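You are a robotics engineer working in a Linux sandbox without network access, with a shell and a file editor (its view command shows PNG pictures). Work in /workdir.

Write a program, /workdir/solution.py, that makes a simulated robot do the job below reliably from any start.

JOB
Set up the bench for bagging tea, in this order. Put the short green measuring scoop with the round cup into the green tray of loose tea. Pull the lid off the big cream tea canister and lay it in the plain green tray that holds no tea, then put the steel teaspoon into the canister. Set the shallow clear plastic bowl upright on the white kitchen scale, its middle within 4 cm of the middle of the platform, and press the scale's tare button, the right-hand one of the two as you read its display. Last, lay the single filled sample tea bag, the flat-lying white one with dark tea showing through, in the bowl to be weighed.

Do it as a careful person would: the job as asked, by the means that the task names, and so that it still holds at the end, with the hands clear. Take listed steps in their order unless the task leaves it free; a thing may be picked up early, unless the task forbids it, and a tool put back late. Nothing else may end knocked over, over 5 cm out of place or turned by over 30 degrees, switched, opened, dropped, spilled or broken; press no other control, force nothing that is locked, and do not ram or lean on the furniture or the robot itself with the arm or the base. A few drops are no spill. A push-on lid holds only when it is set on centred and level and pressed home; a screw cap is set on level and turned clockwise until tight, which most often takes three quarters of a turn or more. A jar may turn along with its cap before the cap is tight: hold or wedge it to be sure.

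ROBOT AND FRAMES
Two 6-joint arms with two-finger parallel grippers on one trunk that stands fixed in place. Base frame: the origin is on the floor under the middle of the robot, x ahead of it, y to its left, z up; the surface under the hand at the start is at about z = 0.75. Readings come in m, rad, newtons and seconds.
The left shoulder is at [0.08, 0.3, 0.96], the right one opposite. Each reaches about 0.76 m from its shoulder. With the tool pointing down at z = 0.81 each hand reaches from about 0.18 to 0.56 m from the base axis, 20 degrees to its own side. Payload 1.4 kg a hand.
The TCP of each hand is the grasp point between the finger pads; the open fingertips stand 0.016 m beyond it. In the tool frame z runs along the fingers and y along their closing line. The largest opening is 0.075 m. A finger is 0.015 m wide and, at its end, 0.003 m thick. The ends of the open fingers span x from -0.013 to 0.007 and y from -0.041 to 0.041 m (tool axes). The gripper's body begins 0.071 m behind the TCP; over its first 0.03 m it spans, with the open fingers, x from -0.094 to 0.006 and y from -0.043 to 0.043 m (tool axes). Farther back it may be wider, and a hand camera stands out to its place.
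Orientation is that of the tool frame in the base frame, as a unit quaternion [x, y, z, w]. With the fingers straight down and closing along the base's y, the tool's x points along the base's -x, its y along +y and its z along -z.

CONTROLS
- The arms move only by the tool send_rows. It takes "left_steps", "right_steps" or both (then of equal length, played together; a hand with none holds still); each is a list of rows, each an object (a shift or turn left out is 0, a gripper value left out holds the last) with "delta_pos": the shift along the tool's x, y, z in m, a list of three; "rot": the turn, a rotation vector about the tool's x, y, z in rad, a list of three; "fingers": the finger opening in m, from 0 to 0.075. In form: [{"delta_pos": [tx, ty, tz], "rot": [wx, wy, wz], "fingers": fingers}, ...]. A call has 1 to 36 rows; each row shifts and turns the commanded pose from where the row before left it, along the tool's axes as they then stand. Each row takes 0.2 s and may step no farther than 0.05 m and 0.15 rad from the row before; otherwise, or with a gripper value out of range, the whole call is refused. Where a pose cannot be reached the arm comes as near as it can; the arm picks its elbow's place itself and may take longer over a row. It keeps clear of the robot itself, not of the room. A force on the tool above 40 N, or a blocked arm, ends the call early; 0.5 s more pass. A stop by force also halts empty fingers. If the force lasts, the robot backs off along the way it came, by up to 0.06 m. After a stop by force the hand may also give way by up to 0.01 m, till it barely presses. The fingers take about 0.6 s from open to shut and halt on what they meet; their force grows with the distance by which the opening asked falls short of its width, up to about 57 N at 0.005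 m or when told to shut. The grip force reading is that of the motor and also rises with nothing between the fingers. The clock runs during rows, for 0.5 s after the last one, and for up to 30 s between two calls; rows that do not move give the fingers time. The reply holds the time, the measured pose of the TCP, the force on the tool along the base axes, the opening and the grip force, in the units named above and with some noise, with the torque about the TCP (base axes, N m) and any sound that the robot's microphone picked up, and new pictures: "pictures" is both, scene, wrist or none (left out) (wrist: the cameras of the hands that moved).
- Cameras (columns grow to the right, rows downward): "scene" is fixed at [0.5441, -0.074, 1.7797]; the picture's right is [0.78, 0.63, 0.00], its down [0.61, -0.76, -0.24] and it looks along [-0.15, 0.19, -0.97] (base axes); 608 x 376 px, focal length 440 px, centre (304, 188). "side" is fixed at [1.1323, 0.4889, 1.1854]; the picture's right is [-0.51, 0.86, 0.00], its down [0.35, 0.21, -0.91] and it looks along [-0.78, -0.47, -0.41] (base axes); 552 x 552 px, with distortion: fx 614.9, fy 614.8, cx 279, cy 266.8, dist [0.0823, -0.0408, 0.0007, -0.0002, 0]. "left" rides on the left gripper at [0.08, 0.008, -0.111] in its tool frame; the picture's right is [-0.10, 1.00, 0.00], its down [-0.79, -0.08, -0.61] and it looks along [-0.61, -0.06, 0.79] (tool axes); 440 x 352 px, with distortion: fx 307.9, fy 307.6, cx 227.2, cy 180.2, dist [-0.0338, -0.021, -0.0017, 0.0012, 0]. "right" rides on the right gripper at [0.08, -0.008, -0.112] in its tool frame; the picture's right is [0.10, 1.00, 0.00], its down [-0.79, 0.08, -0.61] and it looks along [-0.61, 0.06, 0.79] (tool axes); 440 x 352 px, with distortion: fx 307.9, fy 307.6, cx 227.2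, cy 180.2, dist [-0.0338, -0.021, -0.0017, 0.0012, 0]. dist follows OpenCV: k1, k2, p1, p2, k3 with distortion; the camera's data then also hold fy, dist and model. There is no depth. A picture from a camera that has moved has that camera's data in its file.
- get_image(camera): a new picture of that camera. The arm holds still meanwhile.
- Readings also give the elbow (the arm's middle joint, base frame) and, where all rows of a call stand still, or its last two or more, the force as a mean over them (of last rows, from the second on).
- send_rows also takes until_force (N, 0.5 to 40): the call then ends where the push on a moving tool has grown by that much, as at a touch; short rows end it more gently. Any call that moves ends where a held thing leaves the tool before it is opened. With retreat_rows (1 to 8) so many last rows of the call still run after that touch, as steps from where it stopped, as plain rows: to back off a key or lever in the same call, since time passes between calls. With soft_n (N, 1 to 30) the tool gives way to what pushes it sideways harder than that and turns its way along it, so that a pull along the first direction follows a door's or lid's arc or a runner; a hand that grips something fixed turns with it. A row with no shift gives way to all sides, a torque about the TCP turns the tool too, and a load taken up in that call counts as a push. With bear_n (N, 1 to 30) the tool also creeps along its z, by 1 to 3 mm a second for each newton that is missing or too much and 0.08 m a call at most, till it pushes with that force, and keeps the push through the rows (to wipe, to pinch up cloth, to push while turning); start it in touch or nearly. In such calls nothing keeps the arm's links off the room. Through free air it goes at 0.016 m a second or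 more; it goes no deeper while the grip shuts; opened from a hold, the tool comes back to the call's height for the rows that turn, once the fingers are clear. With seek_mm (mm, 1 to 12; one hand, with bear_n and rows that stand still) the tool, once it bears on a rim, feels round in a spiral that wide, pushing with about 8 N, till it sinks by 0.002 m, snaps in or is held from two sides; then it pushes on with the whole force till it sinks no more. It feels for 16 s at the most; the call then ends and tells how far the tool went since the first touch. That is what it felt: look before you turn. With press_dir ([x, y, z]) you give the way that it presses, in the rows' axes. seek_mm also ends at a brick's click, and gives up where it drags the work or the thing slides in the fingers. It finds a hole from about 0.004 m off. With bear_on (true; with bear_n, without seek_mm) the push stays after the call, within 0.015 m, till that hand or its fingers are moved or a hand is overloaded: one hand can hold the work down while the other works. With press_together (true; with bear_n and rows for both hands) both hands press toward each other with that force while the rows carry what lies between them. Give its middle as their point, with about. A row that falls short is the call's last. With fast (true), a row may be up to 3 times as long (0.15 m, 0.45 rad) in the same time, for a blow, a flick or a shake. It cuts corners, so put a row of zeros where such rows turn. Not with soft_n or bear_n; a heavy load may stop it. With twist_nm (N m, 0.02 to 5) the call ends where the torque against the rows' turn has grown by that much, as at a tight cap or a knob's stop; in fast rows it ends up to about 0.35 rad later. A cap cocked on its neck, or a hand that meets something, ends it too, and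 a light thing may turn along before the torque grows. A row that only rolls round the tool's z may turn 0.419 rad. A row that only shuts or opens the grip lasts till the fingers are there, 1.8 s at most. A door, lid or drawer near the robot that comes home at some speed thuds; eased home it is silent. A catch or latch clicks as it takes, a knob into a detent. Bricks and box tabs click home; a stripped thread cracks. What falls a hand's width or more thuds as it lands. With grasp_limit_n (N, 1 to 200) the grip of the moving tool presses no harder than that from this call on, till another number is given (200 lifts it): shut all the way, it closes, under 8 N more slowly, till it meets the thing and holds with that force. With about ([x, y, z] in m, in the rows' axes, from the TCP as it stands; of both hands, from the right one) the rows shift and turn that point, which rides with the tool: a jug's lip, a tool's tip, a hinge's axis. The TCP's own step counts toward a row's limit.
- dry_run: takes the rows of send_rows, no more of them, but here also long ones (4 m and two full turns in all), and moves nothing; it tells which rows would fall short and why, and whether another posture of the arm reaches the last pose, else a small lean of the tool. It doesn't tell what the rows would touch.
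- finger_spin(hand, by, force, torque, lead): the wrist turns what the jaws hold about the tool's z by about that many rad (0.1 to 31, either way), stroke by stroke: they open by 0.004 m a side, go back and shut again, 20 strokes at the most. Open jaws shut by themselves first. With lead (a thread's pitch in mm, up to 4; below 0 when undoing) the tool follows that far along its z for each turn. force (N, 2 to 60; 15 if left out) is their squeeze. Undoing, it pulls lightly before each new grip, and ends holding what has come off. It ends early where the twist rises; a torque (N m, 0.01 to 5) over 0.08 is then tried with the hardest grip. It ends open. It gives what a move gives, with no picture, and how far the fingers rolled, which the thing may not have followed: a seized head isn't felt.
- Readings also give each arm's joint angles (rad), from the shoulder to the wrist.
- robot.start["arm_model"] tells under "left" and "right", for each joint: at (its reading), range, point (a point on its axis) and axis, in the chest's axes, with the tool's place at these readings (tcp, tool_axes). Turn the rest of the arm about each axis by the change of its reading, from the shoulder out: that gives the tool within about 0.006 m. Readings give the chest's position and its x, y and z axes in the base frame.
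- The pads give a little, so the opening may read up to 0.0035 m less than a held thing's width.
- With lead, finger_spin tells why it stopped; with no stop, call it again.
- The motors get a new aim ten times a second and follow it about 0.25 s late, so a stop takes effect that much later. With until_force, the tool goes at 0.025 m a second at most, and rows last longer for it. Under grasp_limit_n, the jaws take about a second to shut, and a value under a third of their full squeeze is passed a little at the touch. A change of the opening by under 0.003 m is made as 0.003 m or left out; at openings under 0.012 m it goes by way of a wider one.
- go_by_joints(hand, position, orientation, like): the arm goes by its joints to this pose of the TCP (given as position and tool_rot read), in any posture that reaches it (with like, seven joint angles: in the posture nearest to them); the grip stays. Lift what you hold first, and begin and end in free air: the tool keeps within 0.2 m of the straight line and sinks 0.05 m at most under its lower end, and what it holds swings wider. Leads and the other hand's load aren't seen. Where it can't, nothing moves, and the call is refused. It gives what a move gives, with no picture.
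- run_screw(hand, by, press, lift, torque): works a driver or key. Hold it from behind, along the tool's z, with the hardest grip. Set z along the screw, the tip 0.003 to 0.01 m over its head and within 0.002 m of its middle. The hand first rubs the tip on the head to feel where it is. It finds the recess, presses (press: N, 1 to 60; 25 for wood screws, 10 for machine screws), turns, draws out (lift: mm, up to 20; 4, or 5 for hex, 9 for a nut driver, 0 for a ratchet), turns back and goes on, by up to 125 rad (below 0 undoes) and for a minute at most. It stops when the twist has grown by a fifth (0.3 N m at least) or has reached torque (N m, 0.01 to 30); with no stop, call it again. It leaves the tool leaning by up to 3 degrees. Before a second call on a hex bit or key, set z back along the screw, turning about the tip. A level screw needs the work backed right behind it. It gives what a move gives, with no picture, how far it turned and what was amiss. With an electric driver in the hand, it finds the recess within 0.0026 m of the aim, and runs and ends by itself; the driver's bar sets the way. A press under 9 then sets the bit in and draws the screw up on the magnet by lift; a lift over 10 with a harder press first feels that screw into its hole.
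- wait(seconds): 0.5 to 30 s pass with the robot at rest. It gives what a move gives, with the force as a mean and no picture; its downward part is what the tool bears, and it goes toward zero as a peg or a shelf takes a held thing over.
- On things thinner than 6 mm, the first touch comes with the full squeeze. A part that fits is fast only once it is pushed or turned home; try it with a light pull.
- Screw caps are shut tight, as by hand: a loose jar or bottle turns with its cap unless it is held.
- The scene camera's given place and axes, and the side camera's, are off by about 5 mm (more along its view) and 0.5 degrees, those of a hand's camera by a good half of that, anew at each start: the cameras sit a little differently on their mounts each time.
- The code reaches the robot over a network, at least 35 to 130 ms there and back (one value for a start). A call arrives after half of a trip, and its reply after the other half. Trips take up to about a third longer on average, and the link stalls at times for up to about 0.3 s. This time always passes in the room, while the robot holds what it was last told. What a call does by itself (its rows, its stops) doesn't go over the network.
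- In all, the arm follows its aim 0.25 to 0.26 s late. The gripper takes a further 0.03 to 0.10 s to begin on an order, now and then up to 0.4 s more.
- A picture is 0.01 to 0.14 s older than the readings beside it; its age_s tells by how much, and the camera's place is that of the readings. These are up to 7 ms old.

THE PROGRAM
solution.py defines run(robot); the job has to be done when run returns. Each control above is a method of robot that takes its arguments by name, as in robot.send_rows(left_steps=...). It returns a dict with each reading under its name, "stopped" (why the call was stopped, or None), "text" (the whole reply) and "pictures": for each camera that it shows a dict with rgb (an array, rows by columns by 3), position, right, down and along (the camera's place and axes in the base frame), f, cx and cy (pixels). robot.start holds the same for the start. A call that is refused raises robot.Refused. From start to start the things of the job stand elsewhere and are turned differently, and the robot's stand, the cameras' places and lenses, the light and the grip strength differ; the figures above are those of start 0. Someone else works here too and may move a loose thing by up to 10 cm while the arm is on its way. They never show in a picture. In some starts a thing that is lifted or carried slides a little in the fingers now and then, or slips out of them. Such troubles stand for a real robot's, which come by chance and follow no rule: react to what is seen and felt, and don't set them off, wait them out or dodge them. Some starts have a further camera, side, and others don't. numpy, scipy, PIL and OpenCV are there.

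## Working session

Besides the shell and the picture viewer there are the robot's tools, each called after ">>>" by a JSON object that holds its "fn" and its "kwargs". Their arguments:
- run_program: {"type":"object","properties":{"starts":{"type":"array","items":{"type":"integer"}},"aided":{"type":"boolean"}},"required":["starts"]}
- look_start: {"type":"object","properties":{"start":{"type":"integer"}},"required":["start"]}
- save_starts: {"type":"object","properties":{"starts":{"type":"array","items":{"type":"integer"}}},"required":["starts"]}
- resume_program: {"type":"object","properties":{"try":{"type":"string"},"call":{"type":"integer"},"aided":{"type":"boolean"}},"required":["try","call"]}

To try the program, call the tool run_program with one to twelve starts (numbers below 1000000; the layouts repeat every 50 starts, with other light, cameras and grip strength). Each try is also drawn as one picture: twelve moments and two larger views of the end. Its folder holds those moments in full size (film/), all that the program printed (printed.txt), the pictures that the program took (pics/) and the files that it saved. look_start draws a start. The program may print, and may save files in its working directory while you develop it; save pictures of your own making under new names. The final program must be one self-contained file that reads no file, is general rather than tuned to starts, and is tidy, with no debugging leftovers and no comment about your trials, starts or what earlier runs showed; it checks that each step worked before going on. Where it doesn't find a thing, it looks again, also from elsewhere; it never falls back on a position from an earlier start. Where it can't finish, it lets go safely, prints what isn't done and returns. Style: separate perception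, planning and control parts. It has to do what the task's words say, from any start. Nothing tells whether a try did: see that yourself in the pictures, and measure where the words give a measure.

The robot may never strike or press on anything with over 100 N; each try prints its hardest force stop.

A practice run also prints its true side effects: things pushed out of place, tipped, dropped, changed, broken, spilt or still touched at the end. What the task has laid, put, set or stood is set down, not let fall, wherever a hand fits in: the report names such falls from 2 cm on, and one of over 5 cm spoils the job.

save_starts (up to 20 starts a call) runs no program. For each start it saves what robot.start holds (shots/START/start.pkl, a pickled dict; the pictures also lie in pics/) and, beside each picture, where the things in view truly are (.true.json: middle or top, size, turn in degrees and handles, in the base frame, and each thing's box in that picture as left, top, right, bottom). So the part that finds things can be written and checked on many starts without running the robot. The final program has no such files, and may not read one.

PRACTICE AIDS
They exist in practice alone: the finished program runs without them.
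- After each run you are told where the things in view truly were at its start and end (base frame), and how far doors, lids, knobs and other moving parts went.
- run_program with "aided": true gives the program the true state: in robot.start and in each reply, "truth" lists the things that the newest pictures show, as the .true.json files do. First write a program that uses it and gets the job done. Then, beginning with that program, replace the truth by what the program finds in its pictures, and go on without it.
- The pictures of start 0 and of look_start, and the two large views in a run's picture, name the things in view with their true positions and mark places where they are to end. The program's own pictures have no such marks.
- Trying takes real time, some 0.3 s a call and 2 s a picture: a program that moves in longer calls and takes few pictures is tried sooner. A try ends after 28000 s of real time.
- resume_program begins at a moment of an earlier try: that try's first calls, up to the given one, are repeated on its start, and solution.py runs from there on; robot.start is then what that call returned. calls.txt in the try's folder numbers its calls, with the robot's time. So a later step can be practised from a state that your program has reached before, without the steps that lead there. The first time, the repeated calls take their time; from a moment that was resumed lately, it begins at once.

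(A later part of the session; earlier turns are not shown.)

```bash
cd /workdir && for s in 1 13 14 11; do echo "== $s"; sed -n '/hold spoon/,/left spoon/p' runs/014_start$s/out.txt | grep -v " S \|like#\|open canister\|MOVED\|PRINT" | cut -c1-175 | head -19; done
```

```text
== 1
[98|114s] hold spoon left -0.56 [416 -98 765] pit19 lat1 roll-56 rm0.49
[101|118s]    conf#17 l spoon q0.93 [432 -66 748] yaw72 err [ 5  1 -2] -2 tw [-0.  -0.   0.2]
[110|125s]     steps z/press/f 14/0/1 8/-1/2 6/0/3 6/3/5 6/7/5 6/11/6
[110|125s]   at spoon err [0 0 7] deg [0.3 0.2 0.1] lead [  1   3 -10] f [-4.4  5.2  3.6] open 26.3 0.4 T[427 -67 757] yaw74 tilt0 z[750 764]
[111|126s]   shut spoon err [ 2 -2  7] deg [-0.2 -0.1  0.1] lead [ -1   5 -11] f [-2.   1.9  2.6] open 0.0 36.6 T[437 -69 757] yaw73 tilt18 z[746 769]
[122|148s]    see#20 l spoon q1.03 [441 -70 750] yaw74 err [2 0 4] -1 tw [-0.  -0.   0.1]
[122|148s] hold spoon left -1.12 [ 425 -110  765] pit22 lat-4 roll-57 rm0.45
[126|153s]    conf#21 l spoon q0.78 [445 -67 749] yaw73 err [6 3 3] -2 tw [-0.   0.   0.2]
[136|161s]     steps z/press/f 12/0/2 8/0/1 6/1/3 6/5/4 6/9/7 6/13/6
[136|161s]   at spoon err [0 0 7] deg [ 0.4  0.3 -0. ] lead [ -2   1 -11] f [-2.1  2.8  2.6] open 26.0 0.0 T[439 -70 757] yaw75 tilt18 z[746 769]
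[137|162s]   shut spoon err [ 1 -1  7] deg [-0.2 -0.2  0.1] lead [ -3   3 -12] f [-0.8  1.8  2.2] open 0.0 38.3 T[440 -70 757] yaw79 tilt13 z[747 768]
[149|186s]    see#24 r spoon q1.07 [441 -64 750] yaw77 err [-2  7  4] -2 tw [-0.5 -0.2 -1.1]
[149|186s] hold spoon right -0.98 [ 429 -117  764] pit21 lat-29 roll-52 rm0.95
[152|190s]    conf#25 r spoon q0.79 [445 -57 753] yaw77 err [ 2 14  7] -2 tw [-0.5  0.4 -1. ]
[161|198s]     steps z/press/f 17/0/2 12/0/2 10/0/2 9/3/6 8/7/8 8/11/10
[161|198s]   at spoon err [ 0  0 10] deg [ 0.8 -0.6  0.3] lead [-4  1 -7] f [ 3.4 -1.2  4.7] open 26.0 0.3 T[443 -71 757] yaw79 tilt18 z[746 769]
[162|199s]   shut spoon err [-2  1  9] deg [ 1.1 -0.4  0. ] lead [-2  0 -7] f [ 1.6 -1.5  3.6] open 6.8 50.3 T[445 -71 757] yaw80 tilt18 z[746 769]
[165|202s]   lifted spoon err [0 0 0] deg [0. 0. 0.] lead [3 2 9] f [ 0.9  0.1 -3.4] open 6.8 49.8 T[444 -70 786] yaw80 tilt18 z[774 797]
[165|202s] release spoon right -0.63 [418 242 890] pit42 lat-47 roll107 rm0.12
== 13
[100|117s] hold spoon right -0.52 [ 455 -161  766] pit7 lat7 roll102 rm0.25
[105|122s]    conf#17 r spoon q0.91 [ 453 -123  748] yaw94 err [-1 -2 -2] 0 tw [-0.1 -0.1 -0.1]
[116|131s]     steps z/press/f 14/0/2 11/1/2 7/1/2 2/0/2 1/3/4 1/7/5 1/11/9
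[116|131s]   at spoon err [-1  0  2] deg [ 0.2 -0.3  0.1] lead [-1  0 -6] f [0.2 0.3 3.5] open 26.3 0.0 T[ 454 -121  757] yaw94 tilt0 z[750 764]
[117|132s]   shut spoon err [5 2 6] deg [ 0.7 -1.4 -0. ] lead [ -7  -2 -11] f [-0.6 -0.1  2.6] open 1.4 50.9 T[ 455 -119  765] yaw104 tilt81 z[740 790]
[128|151s]    see#20 r spoon q1.10 [ 442 -126  751] yaw113 err [ 0 -3  4] 2 tw [-0.  -0.  -0.2]
[128|151s] hold spoon right -0.73 [ 454 -154  766] pit-1 lat25 roll92 rm0.42
[131|155s]    conf#21 r spoon q0.86 [ 444 -133  748] yaw114 err [  2 -10   1] 3 tw [-0.2 -0.4 -0.4]
[144|165s]     steps z/press/f 23/0/2 19/0/1 15/0/2 10/-1/2 7/0/2 4/0/4 4/4/5 4/8/6 4/12/8
[144|165s]   at spoon err [-1  0  5] deg [ 0.2 -0.9  0.2] lead [-2 -1 -9] f [-1.3 -0.4  4.2] open 26.3 0.1 T[ 442 -123  757] yaw111 tilt13 z[747 768]
[145|166s]   shut spoon err [-4 -2  4] deg [-0.  -0.3  0.2] lead [ 2  1 -8] f [-1.2 -0.1  3.7] open 1.4 50.9 T[ 440 -124  762] yaw103 tilt88 z[739 785]
[156|186s]    see#24 r spoon q1.15 [ 454 -128  749] yaw96 err [ 4 -6  2] 1 tw [0.1 0.1 0.1]
[156|186s] hold spoon right -1.66 [ 454 -169  764] pit20 lat-17 roll-79 rm0.69
[160|191s]    conf#25 r spoon q0.83 [ 452 -128  749] yaw96 err [ 2 -6  2] 1 tw [-0.   0.   0.1]
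[169|198s]     steps z/press/f 14/0/1 10/0/2 6/0/2 3/1/2 2/4/6 2/8/8 2/12/11
[169|198s]   at spoon err [-1  0  3] deg [ 0.1 -0.2  0.3] lead [-1  1 -7] f [1.4 0.4 4.2] open 26.3 0.0 T[ 450 -122  757] yaw95 tilt13 z[747 768]
[170|199s]   shut spoon err [-2  0  1] deg [0.  0.2 0.3] lead [ 1  1 -5] f [-2.1 -0.7  2.3] open 7.3 51.3 T[ 449 -124  757] yaw94 tilt13 z[747 768]
[173|202s]   lifted spoon err [0 0 0] deg [0. 0. 0.] lead [5 2 7] f [-0.5 -0.2 -2.9] open 7.3 51.1 T[ 448 -124  786] yaw95 tilt12 z[775 796]
[173|202s] release spoon right -1.14 [418 194 860] pit51 lat73 roll-115 rm0.12
== 14
[98|116s] hold spoon left -0.61 [ 356 -174  768] pit17 lat7 roll-37 rm0.40
[100|119s]    conf#19 l spoon q0.94 [ 359 -151  752] yaw83 err [-13 -27   2] 2 tw [ 0.1 -0.  -0.2]
[108|126s]     steps z/press/f 19/0/1 14/-1/4 13/2/3 13/5/4 13/9/5 12/13/8
[108|126s]   at spoon err [ 1  1 14] deg [-0.3 -0.9  0.3] lead [ -2   3 -11] f [-0.9  1.4  2.7] open 26.0 0.1 T[ 372 -124  757] yaw81 tilt0 z[750 764]
[109|127s]   shut spoon err [ 2 -1 14] deg [-0.8 -1.3  0.3] lead [ -2   5 -11] f [ 1.4 -2.2  1.6] open 0.0 37.9 T[ 381 -125  757] yaw85 tilt18 z[746 769]
[121|148s]    see#22 r spoon q0.80 [ 381 -131  749] yaw82 err [-2 -6  3] -4 tw [-0.7 -0.2 -0.9]
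[121|148s] hold spoon right -0.74 [ 374 -181  764] pit9 lat-18 roll-62 rm0.89
[124|157s]    conf#23 r spoon q0.90 [ 386 -124  748] yaw82 err [3 1 2] -4 tw [ 0.1 -0.  -0. ]
[136|167s]     steps z/press/f 16/0/1 12/0/2 9/0/1 4/0/2 4/3/5 3/7/8 3/10/12 3/14/15
[136|167s]   at spoon err [0 1 4] deg [ 0.6 -0.4 -0.2] lead [-1 -2 -6] f [-1.8 -0.9  4.9] open 26.3 0.9 T[ 383 -125  757] yaw86 tilt18 z[746 769]
[137|168s]   shut spoon err [-1  0  4] deg [ 0.3 -0.2 -0.2] lead [ 0 -2 -6] f [-1.2 -0.6  3. ] open 7.6 50.2 T[ 384 -125  757] yaw87 tilt18 z[745 769]
[140|171s]   lifted spoon err [0 0 0] deg [0. 0. 0.] lead [4 0 5] f [ 2.3 -1.3 -4.4] open 7.6 50.3 T[ 384 -125  787] yaw87 tilt19 z[775 798]
[140|171s] release spoon right -0.52 [368 213 881] pit30 lat-45 roll105 rm0.22
[143|177s]   over spoon err [  3  -1 111] deg [-0.2 -0.6 -0.5] lead [-3  1 -1] f [ 0.4 -0.6 -0.5] open 7.6 50.2 T[391 218 932] yaw-7 tilt81 z[ 864 1000]
[153|186s]     steps z/press/f 14/0/2 11/0/2 7/1/3 5/2/4 5/6/3
[153|186s]   down spoon err [0 1 6] deg [0.6 0.1 0.4] lead [ -3  -2 -10] f [2.1 2.  1.6] open 7.6 50.3 T[387 219 828] yaw-5 tilt82 z[759 896]
[156|190s]   left spoon err [ 0  0 65] deg [ 1.2 -0.1  0.1] lead [-1  2 12] f [ 1.6  0.4 -3.2] open 25.8 0.1 T[386 220 824] yaw-7 tilt78 z[757 892]
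== 11
[94|111s] hold spoon left -0.35 [ 314 -147  768] pit12 lat-3 roll-54 rm0.46
[97|115s]    conf#17 l spoon q0.88 [ 326 -124  749] yaw63 err [ -3 -10  -1] 1 tw [ 0.  -0.  -0.1]
[107|123s]     steps z/press/f 19/0/2 12/-3/1 8/-3/1 6/-1/2 5/2/3 5/6/4 5/9/6 5/13/7
[107|123s]   at spoon err [0 0 6] deg [0.1 0.1 0.1] lead [  1   1 -11] f [-3.   4.8  2.7] open 26.4 0.4 T[ 329 -114  757] yaw62 tilt0 z[750 764]
[108|124s]   shut spoon err [0 0 6] deg [0.2 0.2 0.1] lead [  1   1 -11] f [-3.2  6.3  2.7] open 6.8 52.5 T[ 328 -114  757] yaw63 tilt0 z[750 764]
[110|126s] STOPPED stopped in row 3 (left hand): the held thing left the tool; the commanded pose is now the measured one
[121|148s]    see#20 r spoon q1.09 [ 331 -114  749] yaw71 err [ 0 -1  3] -2 tw [0.3 0.3 1.4]
[121|148s] hold spoon right -0.54 [ 314 -165  763] pit23 lat-27 roll-47 rm0.44
[123|152s]    conf#21 r spoon q0.83 [ 332 -109  750] yaw71 err [1 4 4] -2 tw [ 0.1 -0.1  0.1]
[131|159s]     steps z/press/f 11/0/2 6/0/4 5/2/9 4/5/16 4/9/21 4/12/27
[131|159s]   at spoon err [ 0 -1  5] deg [ 0.4 -0.1 -0.4] lead [-1  1 -1] f [-0.4 -4.2  6.3] open 26.0 0.1 T[ 331 -113  757] yaw73 tilt18 z[746 769]
[132|160s]   shut spoon err [ 2 -1  6] deg [ 0.5 -0.8 -0.5] lead [-3  1 -1] f [-0.2 -2.3  5.1] open 7.7 52.6 T[ 334 -113  757] yaw74 tilt20 z[745 769]
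[135|163s]   lifted spoon err [0 0 0] deg [0. 0. 0.] lead [7 3 8] f [-1.3  0.3 -3. ] open 1.5 52.4 T[ 333 -115  781] yaw75 tilt91 z[763 799]
[135|163s] release spoon right -0.23 [304 203 884] pit25 lat-39 roll92 rm0.42
[138|169s]   over spoon err [  0  -4 106] deg [-0.4 -0.9 -0.2] lead [0 4 4] f [-5.5 -6.4 -2.2] open 1.5 52.1 T[324 210 934] yaw23 tilt120 z[868 999]
[148|183s]    see#25 r spoon q0.39 FAIL [ 421 -231  750] yaw-174 err [ 105 -449   -4] 29 tw [-0.  0. -0.]
[150|186s]    see#26 r spoon q0.28 FAIL [467  14 750] yaw-177 err [ 151 -204   -4] 26 tw [ 0.  -0.1 -0.1]
[154|192s]    see#27 l spoon q0.27 FAIL [471 157 750] yaw6 err [154 -61  -3] 29 tw [0.  0.1 0. ]
[156|195s]    see#28 l spoon q0.38 FAIL [277 334 750] yaw99 err [-40 116  -3] -58 tw [ 0.  0. -0.]
```

```bash
cd /workdir && ls && wc -l src/*.py dev/*.py && cat build.sh && cat src/10_head.py
```

```text
__pycache__
build.sh
dev
pics
runs
shots
solution.py
src
start0
tools
view
   144 src/10_head.py
   470 src/20_vision.py
   227 src/30_kin.py
   204 src/35_plan.py
   139 src/40_control.py
   166 src/45_bench.py
   280 src/50_job.py
   115 dev/base.py
    25 dev/e1.py
    35 dev/e2.py
    50 dev/e3.py
    16 dev/e4.py
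    40 dev/e5.py
   114 dev/harness.py
    14 dev/p1.py
    28 dev/p2.py
    24 dev/truth.py
  2091 total
#!/bin/sh
cd /workdir
if [ "$1" = final ]; then cat src/*.py > solution.py; else cat src/*.py dev/truth.py dev/harness.py $1 > solution.py; fi
python3 -m py_compile solution.py
"""Sets up the bench for bagging tea: scoop, lid, teaspoon, bowl, tare button, sample bag.

Parts: measures and geometry, perception, planning, control, and the steps of the job.
All lengths are in metres and all places in the robot's base frame.
"""
import copy
import re
from dataclasses import dataclass, replace

import cv2
import numpy as np
from scipy.linalg import block_diag
from scipy.spatial.transform import Rotation, Slerp

# =====================================================================================
# Measures and geometry
# =====================================================================================

TABLE_Z = 0.75
TRAY_HALF = np.array([0.1440, 0.0765])     # half length and half width over the flange
TRAY_FLANGE = 0.012
TRAY_HEIGHT = 0.060
TRAY_FLOOR = 0.004
TEA_DEPTH = 0.018
SCOOP_RADIUS = 0.0252
SCOOP_HEIGHT = 0.025
SCOOP_HANDLE = 0.049                       # from the cup's middle to the handle's end
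CAN_RADIUS = 0.058
CAN_HEIGHT = 0.100
LID_RADIUS = 0.061
LID_SEAT = 0.086                           # the lid's lower edge above the canister's foot
KNOB_HEIGHT = 0.038                        # the knob's middle above the lid's lower edge
KNOB_RADIUS = 0.011
SPOON_LENGTH = 0.140
BOWL_RADIUS = 0.0795
BOWL_HEIGHT = 0.038
PLATFORM_RADIUS = 0.052
PLATFORM_HEIGHT = 0.032
TARE_BUTTON = np.array([-0.090, -0.0105, 0.024])   # scale's frame: x away from the reader
BAG_HALF = np.array([0.050, 0.036])
BASKET_HALF = np.array([0.156, 0.068])
BASKET_HEIGHT = 0.073
CLUTTER_HALF = np.array([0.16, 0.15])      # kept clear of beside the plain tray, whatever stands there
CLUTTER_HEIGHT = 0.125
SAFE_LEVEL = TABLE_Z + 0.17                # an empty hand at this height passes over everything

OPEN = 0.075
FINGER_TIP = 0.016                         # the fingertips beyond the TCP
UP = np.array([0.0, 0.0, 1.0])
TOOL_DOWN = np.diag([-1.0, 1.0, -1.0])


def rotation(vector):
    return Rotation.from_rotvec(vector).as_matrix()


def rotation_vector(matrix):
    return Rotation.from_matrix(matrix).as_rotvec()


def transposed(matrix):
    return np.swapaxes(matrix, -1, -2)


def turn(axis, angle):
    """Rotation about the axis 'x', 'y' or 'z'; an array of angles gives an array of them."""
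    return rotation(np.multiply.outer(angle, np.eye(3)['xyz'.index(axis)]))


def direction(angle):
    """Level unit vector(s) at this angle from the base's x."""
    return np.stack([np.cos(angle), np.sin(angle), np.zeros_like(angle, dtype=float)], -1)


def bearing(vector):
    return np.arctan2(vector[..., 1], vector[..., 0])


def wrap(angle):
    return (angle + np.pi) % (2 * np.pi) - np.pi


def limited(vector, length):
    return vector * min(1.0, length / max(np.linalg.norm(vector), 1e-9))


def level_distance(a, b):
    return float(np.linalg.norm((np.asarray(a) - b)[:2]))


def tool_axes(heading, pitch, roll=0.0, lean=0.0):
    """Tool pointing down, pitched toward the heading, rolled, then leant about its closing line."""
    return turn('z', heading) @ turn('y', -pitch) @ TOOL_DOWN @ turn('z', roll) @ turn('y', lean)


def ring(radius, z=0.0, count=48, middle=(0.0, 0.0)):
    return direction(np.arange(count) * 2 * np.pi / count) * radius + [middle[0], middle[1], z]


def path(corners, step=0.004):
    """Evenly spaced points along the line through these corners."""
    corners = np.array(corners, float)
    run = np.r_[0, np.cumsum(np.linalg.norm(np.diff(corners, axis=0), axis=1))]
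    count = max(1, round(run[-1] / step))
    at = (np.arange(count) + 0.5) * run[-1] / count
    return np.stack([np.interp(at, run, column) for column in corners.T], 1)


def frame(half, z, step=0.008, middle=0.0):
    """Points round a level rectangle."""
    return path([(middle + a * half[0], b * half[1], z) for a, b in ((1, 1), (-1, 1), (-1, -1), (1, -1), (1, 1))], step)


def both_sides(points):
    """The points, then their mirror image about the x-z plane in reverse order."""
    return np.r_[points, points[::-1] * [1, -1, 1]]


def grid(*values):
    """All combinations of the values, one flat array for each."""
    return [a.ravel() for a in np.meshgrid(*values, indexing='ij')]


def apply(axes, vector):
    """Turns vector(s) by rotation(s)."""
    return np.einsum('...ij,...j->...i', axes, vector)


@dataclass
class Thing:
    """Where a thing stands: the origin of its shape (on its foot) and its turn about z."""
    kind: str
    place: np.ndarray
    yaw: float = 0.0
    level: float = TABLE_Z      # the height of what it stands on

    def point(self, local):
        return self.place + np.asarray(local) @ turn('z', self.yaw).T

    def shifted(self, vector):
        return replace(self, place=self.place + vector)

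    def local(self, point):
        return (np.asarray(point) - self.place) @ turn('z', self.yaw)
```

```bash
cd /workdir && cat src/20_vision.py
```

```text
# =====================================================================================
# Perception
# =====================================================================================

def ramp(values, zero, one):
    return np.clip((values - zero) / (one - zero), 0, 1)


def colour_cues(rgb):
    """Channels in which outlines show as steps, and soft classes (0 to 1) of the bench's colours."""
    red, green, blue = cv2.split(cv2.GaussianBlur(rgb.astype(np.float32), (0, 0), 0.7))
    low, high = np.minimum(np.minimum(red, green), blue), np.maximum(np.maximum(red, green), blue)
    reddish, bluish = np.log((red + 8) / (green + 8)), np.log((blue + 8) / (green + 8))
    return {
        'whiteness': low, 'brightness': high, 'redness': red - green, 'greenness': green - (red + blue) / 2,
        'pale': ramp(low, 70, 115) * ramp(np.abs(reddish), 0.22, 0.12) * ramp(bluish, -0.30, -0.18),
        'green': ramp(-reddish - bluish, 0.40, 0.75) * ramp(reddish, -0.05, -0.15),
        'red': ramp(reddish, 0.10, 0.38),
        'pink': ramp(reddish, 0.12, 0.22) * ramp(reddish, 0.60, 0.45) * ramp(bluish, 0.02, 0.08) * ramp(low, 60, 90),
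        'wood': ramp(reddish, 0.05, 0.14) * ramp(reddish, 0.50, 0.38) * ramp(bluish, -0.13, -0.24) * ramp(high, 60, 100),
        'dark': ramp(high, 90, 55),
    }


def sample(image, pixels):
    pixels = pixels.astype(np.float32)
    return cv2.remap(image, pixels[..., 0], pixels[..., 1], cv2.INTER_LINEAR)


class View:
    """A picture freed of distortion, its camera's pose, and which of its pixels are clear.

    The camera may truly be turned about the pivot, by a twist of the given covariance.
    """

    def __init__(self, picture):
        self.focal = np.array([picture['f'], picture.get('fy', picture['f'])])
        self.centre = np.array([picture['cx'], picture['cy']])
        lens = np.array([[self.focal[0], 0, self.centre[0]], [0, self.focal[1], self.centre[1]], [0, 0, 1]])
        distortion = np.array(picture.get('dist', np.zeros(5)), float)
        self.rgb = cv2.undistort(picture['rgb'], lens, distortion)
        self.cues = colour_cues(self.rgb)
        whole = cv2.undistort(np.ones(self.rgb.shape[:2], np.float32), lens, distortion)
        self.clear = cv2.erode((whole > 0.99).astype(np.float32), np.ones((3, 3)))
        self.position = np.array(picture['position'])
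        self.axes = Rotation.from_matrix(np.transpose([picture[key] for key in ('right', 'down', 'along')])).as_matrix()
        self.pivot, self.twist_covariance = self.position, np.eye(3) * 1e-8

    def without(self, points):
        view = copy.copy(self)
        view.clear = self.clear.copy()
        view.hide(points)
        return view

    def twisted(self, twist):
        view = copy.copy(self)
        view.position = self.pivot + rotation(twist) @ (self.position - self.pivot)
        view.axes = rotation(twist) @ self.axes
        return view

    def depth(self, points):
        return (points - self.position) @ self.axes[:, 2]

    def project(self, points):
        local = (points - self.position) @ self.axes
        return local[..., :2] / np.maximum(local[..., 2:], 1e-3) * self.focal + self.centre

    def hide(self, points, margin=0.0):
        """Marks the pixels of the convex solid through these points, grown by the margin, as not clear."""
        points = (points[:, None] + margin * ring(1.0, count=8) @ self.axes.T).reshape(-1, 3)
        points = points[self.depth(points) > 0.02]
        if len(points) > 2:
            cv2.fillConvexPoly(self.clear, cv2.convexHull(np.round(self.project(points)).astype(np.int32)), 0.0)


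# ----- What the things look like -----------------------------------------------------

@dataclass
class Patch:
    """Level points of a thing that show one colour class, or with expected=False don't."""
    cue: str
    points: np.ndarray
    expected: bool = True


@dataclass
class Outline:
    """A closed line on a thing, or the silhouette of the convex solid through the points."""
    cue: str
    points: np.ndarray
    sign: int = 1          # 1: the cue is higher inside, -1: lower inside, 0: either
    solid: bool = False


@dataclass
class Looks:
    patches: list          # to find the thing by
    outlines: list         # to measure it by
    sure: float            # the least quality of a sighting that is believed
    period: float = 2 * np.pi     # the turn after which its patches are the same; 0: round


def egg(z, grow=0.0, count=64):
    """The outline of the scale's body, round the middle of its platform."""
    x, y, _ = ring(1.0, count=count).T
    return np.c_[(0.088 + grow) * x - 0.023, (0.0674 + grow + 0.006 * x) * y, np.full(count, z)]


def ball(radius, half_height, z):
    return np.concatenate([ring(radius * np.cos(a), z + half_height * np.sin(a), 32) for a in np.linspace(-1.4, 1.4, 15)])


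def tray_looks(with_tea):
    patches = [Patch('green', frame(TRAY_HALF - 0.007, TRAY_HEIGHT, 0.02)),
               Patch('green', frame(TRAY_HALF + 0.005, TRAY_HEIGHT, 0.02), False),
               Patch('dark', frame((0.08, 0.02), 0.04, 0.03), with_tea)]
    return Looks(patches, [Outline('greenness', frame(TRAY_HALF + 0.001, TRAY_HEIGHT))], 0.50, np.pi)


def lid_looks(seat):
    patches = [Patch('wood', ring(0.005, seat + KNOB_HEIGHT, 6)),
               Patch('pale', np.r_[ring(0.032, seat + 0.02, 8), ring(0.05, seat + 0.02, 16)])]
    body = np.r_[ring(0.0602, seat, 96), ring(0.0602, seat + 0.017, 96), ring(0.056, seat + 0.021, 96)]
    outlines = [Outline('whiteness', body, 1, True), Outline('whiteness', ball(0.0108, 0.008, seat + 0.039), -1, True)]
    return Looks(patches, outlines, 0.45, 0.0)


def open_canister_looks():
    patches = [Patch('dark', np.r_[ring(0.05, CAN_HEIGHT, 24), ring(0.03, CAN_HEIGHT, 8)]),
               Patch('edge', ring(CAN_RADIUS - 0.002, CAN_HEIGHT)), Patch('dark', ring(0.0585, CAN_HEIGHT, 24), False)]
    return Looks(patches, [Outline('brightness', ring(CAN_RADIUS - 0.0015, CAN_HEIGHT, 96), -1)], 0.60, 0.0)


def scoop_looks():
    handle = both_sides(path([(0.027, 0.0074, 0.0245), (0.046, 0.0055, 0.0245), (0.0486, 0.003, 0.0245),
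                              (0.0486, 0.0, 0.0245)], 0.003))
    rim = ring(0.0256, SCOOP_HEIGHT)
    patches = [Patch('green', ring(0.019, SCOOP_HEIGHT, 12)), Patch('edge', rim), Patch('edge', handle)]
    return Looks(patches, [Outline('brightness', rim, 0), Outline('whiteness', handle, 0)], 0.64)


def spoon_looks():
    handle = both_sides(path([(-0.069, 0.0, 0.0034), (-0.069, 0.002, 0.0034), (-0.065, 0.005, 0.0034),
                              (-0.02, 0.0035, 0.0087), (0.026, 0.0022, 0.0145)]))
    head = ring(1.0, count=24) * [0.0214, 0.0141, 0] + [0.048, 0, 0.0105]
    patches = [Patch('red', path([(-0.064, 0, 0.006), (0.02, 0, 0.006)], 0.006), False),
               Patch('red', both_sides(path([(-0.064, 0.011, 0.006), (0.02, 0.011, 0.006)], 0.012))),
               Patch('red', both_sides(path([(0.04, 0.007, 0.01), (0.058, 0.006, 0.01)], 0.006)), False),
               Patch('red', both_sides(path([(0.03, 0.02, 0.01), (0.06, 0.022, 0.01)], 0.01)))]
    return Looks(patches, [Outline('redness', handle, -1), Outline('redness', head, -1)], 0.60)


def bowl_looks():
    patches = [Patch('pale', np.r_[ring(0.073, BOWL_HEIGHT, 32), ring(0.04, BOWL_HEIGHT, 12)]),
               Patch('pale', ring(0.087, BOWL_HEIGHT, 32), False)]
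    return Looks(patches, [Outline('whiteness', ring(0.0802, BOWL_HEIGHT, 96))], 0.60, 0.0)


def scale_looks(front_only):
    """The whole scale, or the front that still shows while the bowl stands on it."""
    def shown(points):
        return points[points[:, 0] < -0.055] if front_only else points

    display = frame((0.0105, 0.0232), 0.025, 0.004, -0.0702)
    patches = [Patch('pale', shown(egg(0.016, -0.007, 48))), Patch('pale', shown(egg(0.016, 0.008, 48)), False),
               Patch('edge', display)]
    outlines = [Outline('whiteness', display, -1), Outline('whiteness', shown(np.r_[egg(0.011), egg(0.0173)]), 1, True)]
    outlines += [Outline('whiteness', ring(0.006, 0.0227, 16, (-0.09, y)), -1) for y in (-0.0105, 0.0105)]
    if not front_only:
        patches.append(Patch('edge', ring(0.0533, PLATFORM_HEIGHT, 32)))
        outlines.append(Outline('whiteness', ring(0.0533, PLATFORM_HEIGHT, 64)))
    return Looks(patches, outlines, 0.52)


def bag_looks():
    seam = path([(-0.043, 0.0352, 0.0095), (-0.025, 0.0344, 0.009), (0, 0.0366, 0.008), (0.042, 0.0376, 0.007)])
    outline = np.r_[seam, path([(0.0516, 0.033, 0.007), (0.0516, -0.012, 0.007)]), seam[::-1] * [1, -1, 1],
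                    path([(-0.0494, -0.026, 0.0045), (-0.0494, 0.026, 0.0045)])]
    patches = [Patch('pale', np.r_[frame(BAG_HALF - 0.008, 0.008, 0.012), ring(0.012, 0.008, 4)]),
               Patch('pale', frame(BAG_HALF + 0.008, 0.008, 0.012), False),
               Patch('red', both_sides(path([(-0.04, 0.046, 0.008), (0.045, 0.046, 0.008)], 0.012)))]
    return Looks(patches, [Outline('whiteness', outline)], 0.62, np.pi)


def basket_looks():
    patches = [Patch('pink', frame(BASKET_HALF - 0.005, BASKET_HEIGHT, 0.02)),
               Patch('pink', frame(BASKET_HALF + 0.008, BASKET_HEIGHT, 0.02), False),
               Patch('red', frame((0.08, 0.015), 0.05, 0.03), False)]
    return Looks(patches, [Outline('whiteness', frame(BASKET_HALF, BASKET_HEIGHT))], 0.42, np.pi)


LOOKS = {'tea tray': tray_looks(True), 'plain tray': tray_looks(False), 'scoop': scoop_looks(),
         'canister': lid_looks(LID_SEAT), 'open canister': open_canister_looks(), 'lid': lid_looks(0.0),
         'spoon': spoon_looks(), 'bowl': bowl_looks(), 'scale': scale_looks(False), 'scale front': scale_looks(True),
         'bag': bag_looks(), 'basket': basket_looks(),
         'scoop on tea': Looks([Patch('green', np.r_[ring(0.021, 0.02, 16), ring(0.012, 0.02, 8)]),
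                                Patch('dark', ring(0.035, 0.02, 24))], [], 0.0, 0.0)}


# ----- Finding a thing ---------------------------------------------------------------

CELL = 0.002
EDGE_DIRECTIONS = 8


def outward_normals(loop):
    along = np.roll(loop, -1, 0) - np.roll(loop, 1, 0)
    normals = np.c_[along[:, 1], -along[:, 0]] / (np.linalg.norm(along, axis=1, keepdims=True) + 1e-9)
    return normals * np.sign(cv2.contourArea(loop.astype(np.float32), oriented=True))


def agreement_maps(view, patch, xs, ys, foot):
    """Seen from above at the patch's height: how well each cell agrees with the patch, from 0 to 1.

    An 'edge' patch has one map for each direction of its line. Hidden cells count half.
    """
    pixels = view.project(np.stack(np.broadcast_arrays(xs, ys[:, None], foot + patch.points[0, 2]), -1))
    if patch.cue == 'edge':
        shade = cv2.GaussianBlur(sample(view.cues['brightness'] + view.cues['whiteness'], pixels), (0, 0), 0.7)
        slope = cv2.Sobel(shade, cv2.CV_32F, 1, 0) + 1j * cv2.Sobel(shade, cv2.CV_32F, 0, 1)
        doubled = slope ** 2 / (np.abs(slope) ** 2 + 25 ** 2)
        angles = np.arange(EDGE_DIRECTIONS) * np.pi / EDGE_DIRECTIONS
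        maps = [0.5 + 0.5 * (doubled * np.exp(-2j * angle)).real.astype(np.float32) for angle in angles]
    else:
        shown = sample(view.cues[patch.cue], pixels)
        maps = [shown if patch.expected else 1 - shown]
    return 0.5 + (np.array(maps) - 0.5) * sample(view.clear, pixels)


def search(view, guess, span, yaws=None, pull=0.0):
    """Slides and turns a thing's patches within the span of the guess. Gives the best pose and its score, 0 to 1.

    The pull is the share of its score that a pose loses at the end of the span.
    """
    looks, foot = LOOKS[guess.kind], guess.place[2]
    size = max(np.linalg.norm(patch.points[:, :2], axis=1).max() for patch in looks.patches)
    border = int(size / CELL) + 2
    stride = 2 if size > 0.1 else 1
    columns, rows = 2 * (np.broadcast_to(span, 2) / CELL).astype(int) + 1
    xs, ys = (middle + CELL * (np.arange(-border, count + border) - count // 2)
              for middle, count in zip(guess.place, (columns, rows)))
    maps = [agreement_maps(view, patch, xs, ys, foot) for patch in looks.patches]
    nearness = 1 - pull * np.hypot(np.linspace(-1, 1, columns), np.linspace(-1, 1, rows)[:, None])[::stride, ::stride]
    best, best_score = None, -1.0
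    if yaws is None:
        yaws = np.linspace(0, looks.period, int(looks.period * size / (2 * stride * CELL)) + 1, endpoint=False)
    for yaw in yaws:
        score = nearness
        for patch, layers in zip(looks.patches, maps):
            points = (patch.points @ turn('z', yaw).T)[:, :2]
            chosen = np.round(bearing(outward_normals(points)) / np.pi * len(layers)).astype(int) % len(layers)
            total = np.zeros(nearness.shape, np.float32)
            for layer, (column, row) in zip(chosen, np.round(points / CELL).astype(int) + border):
                total += layers[layer, row:row + rows:stride, column:column + columns:stride]
            score = score * total / len(points)
        row, column = np.unravel_index(score.argmax(), score.shape)
        if score[row, column] > best_score:
            best_score = score[row, column]
            best = replace(guess, place=np.array([xs[border + column * stride], ys[border + row * stride], foot]), yaw=yaw)
    return best, float(max(best_score, 0.0)) ** (1 / len(maps))


# ----- Measuring a thing -------------------------------------------------------------

def nearest_edges(view, outline, pixels, normals, reach):
    """For each point of an outline: how far off along its normal the best edge is, and how strong."""
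    steps = np.arange(-reach - 1, reach + 1.01, 0.5)
    probes = pixels[:, None] + normals[:, None] * steps[:, None]
    profiles = sample(view.cues[outline.cue], probes)
    clear = sample(view.clear, probes) > 0.99
    falls = (profiles[:, :-4] - profiles[:, 4:]) * (clear[:, :-4] & clear[:, 4:])
    falls = (falls * outline.sign if outline.sign else np.abs(falls)) * np.exp(-0.5 * (steps[2:-2] / reach) ** 2)
    return steps[2:-2][falls.argmax(1)], falls.max(1), clear[:, len(steps) // 2]


def fit(view, outlines, world_points, start, prior, covariance, play):
    """Changes a state, from start on, until the outlines lie on edges of the picture.

    world_points(points, state) places the outlines; play is how far off they may be at the start.
    Gives the state, its covariance, the share of the outlines in clear view, and the share of
    that which lies on an edge.
    """
    state, information = np.array(start, float), np.linalg.inv(covariance)
    pixels_per_metre = view.focal[0] / max(view.depth(world_points(outlines[0].points, state)).mean(), 0.1)
    finest = max(2.0, 0.0012 * pixels_per_metre)
    for reach in np.r_[np.geomspace(max(play * pixels_per_metre, 4.0), finest, 5), finest]:
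        slopes, offsets, strengths, seen = [], [], [], []
        for outline in outlines:
            points = outline.points
            pixels = view.project(world_points(points, state))
            if outline.solid:
                hull = cv2.convexHull(pixels.astype(np.float32), returnPoints=False).ravel()
                points, pixels = points[hull], pixels[hull]
            normals = outward_normals(pixels)
            for collected, values in zip((offsets, strengths, seen), nearest_edges(view, outline, pixels, normals, reach)):
                collected.append(values)
            nudged = [view.project(world_points(points, state + 1e-5 * unit)) for unit in np.eye(len(state))]
            slopes.append((((nudged - pixels) * normals).sum(-1) / 1e-5).T)
        slopes, offsets, strengths, seen = map(np.concatenate, (slopes, offsets, strengths, seen))
        trust = 0.2 * ramp(strengths, 2, 16) * seen
        step = np.zeros(len(state))
        for _ in range(8):
            misfit = offsets - slopes @ step
            weights = trust / (1 + (2 * misfit / reach) ** 2) ** 2
            normal = slopes.T @ (slopes * weights[:, None]) + information
            step = np.linalg.solve(normal, slopes.T @ (weights * offsets) - information @ (state - prior))
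        state += step
    on_edge = seen & (np.abs(misfit) < 0.65 * finest) & (strengths > 4)
    return state, np.linalg.inv(normal), seen.mean(), on_edge.sum() / max(seen.sum(), 1)


@dataclass
class Sighting:
    thing: Thing
    quality: float
    twist: np.ndarray
    twist_covariance: np.ndarray


def mean_cue(view, cue, points):
    """The mean of a cue over those of the points that are in clear view."""
    pixels = view.project(points)[None]
    clear = sample(view.clear, pixels)
    return float((sample(view.cues[cue], pixels) * clear).sum() / max(clear.sum(), 1.0))


def measure(view, found, twist, expected=None):
    """Fits a thing's pose and the camera's twist together; an expected pose helps to tell them apart.

    Gives the sighting, its quality being the share of the visible outlines that lie on edges, and the share visible.
    """
    prior, spread = np.r_[found.place[:2], found.level, found.yaw, 0, 0, 0], np.array([0.03, 0.03, 0.005, 0.2])
    if expected:
        prior[:2], spread[:2] = expected.place[:2], 0.012
        swing = wrap(2 * (expected.yaw - found.yaw)) / 2
        if abs(swing) < 0.12:
            prior[3], spread[3] = found.yaw + swing, 0.03 + abs(swing)

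    def world_points(points, state):
        placed = Thing(found.kind, state[:3], state[3]).point(points)
        return view.pivot + (placed - view.pivot) @ rotation(state[4:])

    start, covariance = np.r_[found.place, found.yaw, twist], block_diag(np.diag(spread ** 2), view.twist_covariance)
    state, covariance, seen, support = fit(view, LOOKS[found.kind].outlines, world_points, start, prior, covariance, 0.006)
    return Sighting(replace(found, place=state[:3], yaw=wrap(state[3])), support, state[4:], covariance[4:, 4:]), seen


def sight_from(view, twist, guess, span, trusted):
    """Searches and measures with the camera taken as so twisted."""
    found, score = search(view.twisted(twist), guess, span)
    if found.kind == 'bag':
        halves = [mean_cue(view.twisted(twist), 'whiteness', found.point(ring(0.012, 0.01, 8, (x, 0))))
                  for x in (-0.024, 0.024)]
        found.yaw += np.pi * (halves[0] > halves[1])
    doubt = 2 * np.sqrt(np.trace(view.twist_covariance)) * np.linalg.norm(found.place - view.pivot)
    expected = trusted and level_distance(found.place, guess.place) < 0.02 + doubt
    sighting, seen = measure(view, found, twist, guess if expected else None)
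    sighting.quality *= score * ramp(seen, 0.2, 0.5) * (1.2 if expected else 1.0)
    return sighting


def sight(view, guess, span, trusted=False):
    """Looks for a thing within the span of the guess; a trusted guess helps to tell the camera's twist."""
    twists = [np.zeros(3)]
    if np.trace(view.twist_covariance) > np.radians(3) ** 2:
        twists = [np.radians([x, y, 0]) for x in (-3.5, 0, 3.5) for y in (-3.5, 0, 3.5)]
    best = max((sight_from(view, twist, guess, span, trusted) for twist in twists), key=lambda s: s.quality)
    return best if best.quality >= LOOKS[guess.kind].sure else None


def confirm(view, thing):
    """Measures a thing again, from a view that may show only a part of it, if it is still where it was."""
    found, score = search(view, thing, 0.016, thing.yaw + np.radians([-4, 0, 4]), pull=0.25)
    sighting, seen = measure(view, found, np.zeros(3), thing)
    sighting.quality *= ramp(score, 0.45, 0.6) * ramp(seen, 0.1, 0.25)
    return sighting if sighting.quality >= 0.6 else None


# ----- Whether a thing is in its place -----------------------------------------------

def likeness(before, now, thing):
    """How alike two views from one fixed camera are along a thing's outlines: 1 if the same or hidden, 0 if unrelated."""
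    band = np.zeros(now.clear.shape, np.uint8)
    for outline in LOOKS[thing.kind].outlines:
        pixels = np.round(now.project(thing.point(outline.points))).astype(np.int32)
        cv2.polylines(band, [cv2.convexHull(pixels) if outline.solid else pixels], True, 1, 7)
    shown = (band > 0) & (cv2.erode(np.minimum(before.clear, now.clear), np.ones((9, 9))) > 0.5)
    if shown.sum() < 0.12 * band.sum() + 20:
        return 1.0
    logarithms = (np.log(view.rgb.astype(np.float32) + 12) for view in (before, now))
    old, new = ((cv2.GaussianBlur(image, (0, 0), 1) - cv2.GaussianBlur(image, (0, 0), 3))[shown].ravel() for image in logarithms)
    return old @ new / np.sqrt((old @ old) * (new @ new))


def disc(radius, z):
    return np.concatenate([ring(r, z, round(1500 * r)) for r in np.arange(0.005, radius + 1e-6, 0.005)])


def bare_tea(view, tray, spots):
    """For spots in the tray's frame: the share of their surroundings that shows nothing but tea."""
    return np.array([mean_cue(view, 'dark', tray.point(spot + disc(0.035, 0.01))) for spot in spots])


def scoop_in_tea(view, tray):
    scoop, score = search(view, Thing('scoop on tea', tray.place + TEA_DEPTH * UP), (0.11, 0.045))
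    judged('scoop', score, tray.local(scoop.place))
    return score > 0.72


def lid_in_tray(view, tray):
    lid, score = search(view, Thing('lid', tray.place + 0.025 * UP), (0.13, 0.08))
    judged('lid', score, tray.local(lid.place))
    return score > 0.6 and (np.abs(tray.local(lid.place)[:2]) < (0.09, 0.028)).all()


def bag_in_bowl(view, bowl):
    """The tea in the bag darkens a good part of the bowl's bottom."""
    pixels = view.project(bowl.point(disc(0.05, 0.012)))[None]
    brightness = sample(view.cues['brightness'], pixels)[sample(view.clear, pixels) > 0.99]
    judged('bag', np.percentile(brightness, 15) / np.percentile(brightness, 90), len(brightness))
    return len(brightness) > 100 and np.percentile(brightness, 15) < 0.82 * np.percentile(brightness, 90)


# ----- The cameras on the hands ------------------------------------------------------

# A finger's silhouette from its back round the tip to the edge of its inner face (y = 0), and its root.
FINGER = np.array([(8, 18.1, -42.7), (7, 6.9, -13.1), (6, 2.9, 14.8), (6, 0.5, 15.3), (-4, 0, 15), (-12, 0, 7.3),
                   (-26, 0, -12.7), (-38, 0, -31.7)]) / 1000
FINGER_ROOT = np.array([(8, 7, -13), (8, 27, -60), (8, 0, -60), (-62, 0, -60), (-26, 0, -13)]) / 1000
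PALM = np.array([(x, y, z) for x, z in ((5, -61), (5, -85), (-94, -61)) for y in (-75, 75)]) / 1000


class HandCamera:
    """Learns from each picture how the camera sits on its hand and how the wrist is off its reading."""

    def __init__(self, kinematics):
        self.kinematics = kinematics
        self.mount, self.mount_covariance = np.zeros(3), np.eye(3) * 0.003 ** 2
        self.wrist_axes, self.wrist_covariance = np.eye(3), np.eye(3) * np.radians(3) ** 2

    def view(self, picture, place, axes, opening):
        """The picture with the camera's true pose as far as it is known, from the hand's pose as read."""
        def both_fingers(points):
            return [(points + [0, opening / 2, 0]) * [1, side, 1] for side in (-1, 1)]

        def world_points(points, mount):
            return place + (points + mount) @ axes.T

        view = View(picture)
        if opening > 0.02:
            outlines = [Outline('brightness', points, -1) for points in both_fingers(path(FINGER, 0.0025))]
            covariance = self.mount_covariance + np.eye(3) * 0.0002 ** 2
            play = 0.001 + np.sqrt(np.trace(covariance))
            mount, covariance, _, support = fit(view, outlines, world_points, self.mount, self.mount, covariance, play)
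            if support > 0.6:
                self.mount, self.mount_covariance = mount, covariance
        for solid in (*both_fingers(FINGER[1:7]), *both_fingers(FINGER_ROOT), PALM):
            view.hide(world_points(solid, self.mount), 0.0015)
        self.wrist_axes = axes @ self.kinematics.roll(place, axes).T
        covariance = self.wrist_covariance + np.eye(3) * np.radians(0.4) ** 2
        view.position, view.pivot = view.position - axes @ self.mount, place
        view.twist_covariance = self.wrist_axes @ covariance @ self.wrist_axes.T
        return view.twisted(self.wrist_axes @ self.kinematics.wrist_error)

    def learn(self, sighting):
        """Takes over the twist found in the latest view."""
        self.kinematics.wrist_error += self.wrist_axes.T @ sighting.twist
        self.wrist_covariance = self.wrist_axes.T @ sighting.twist_covariance @ self.wrist_axes
```

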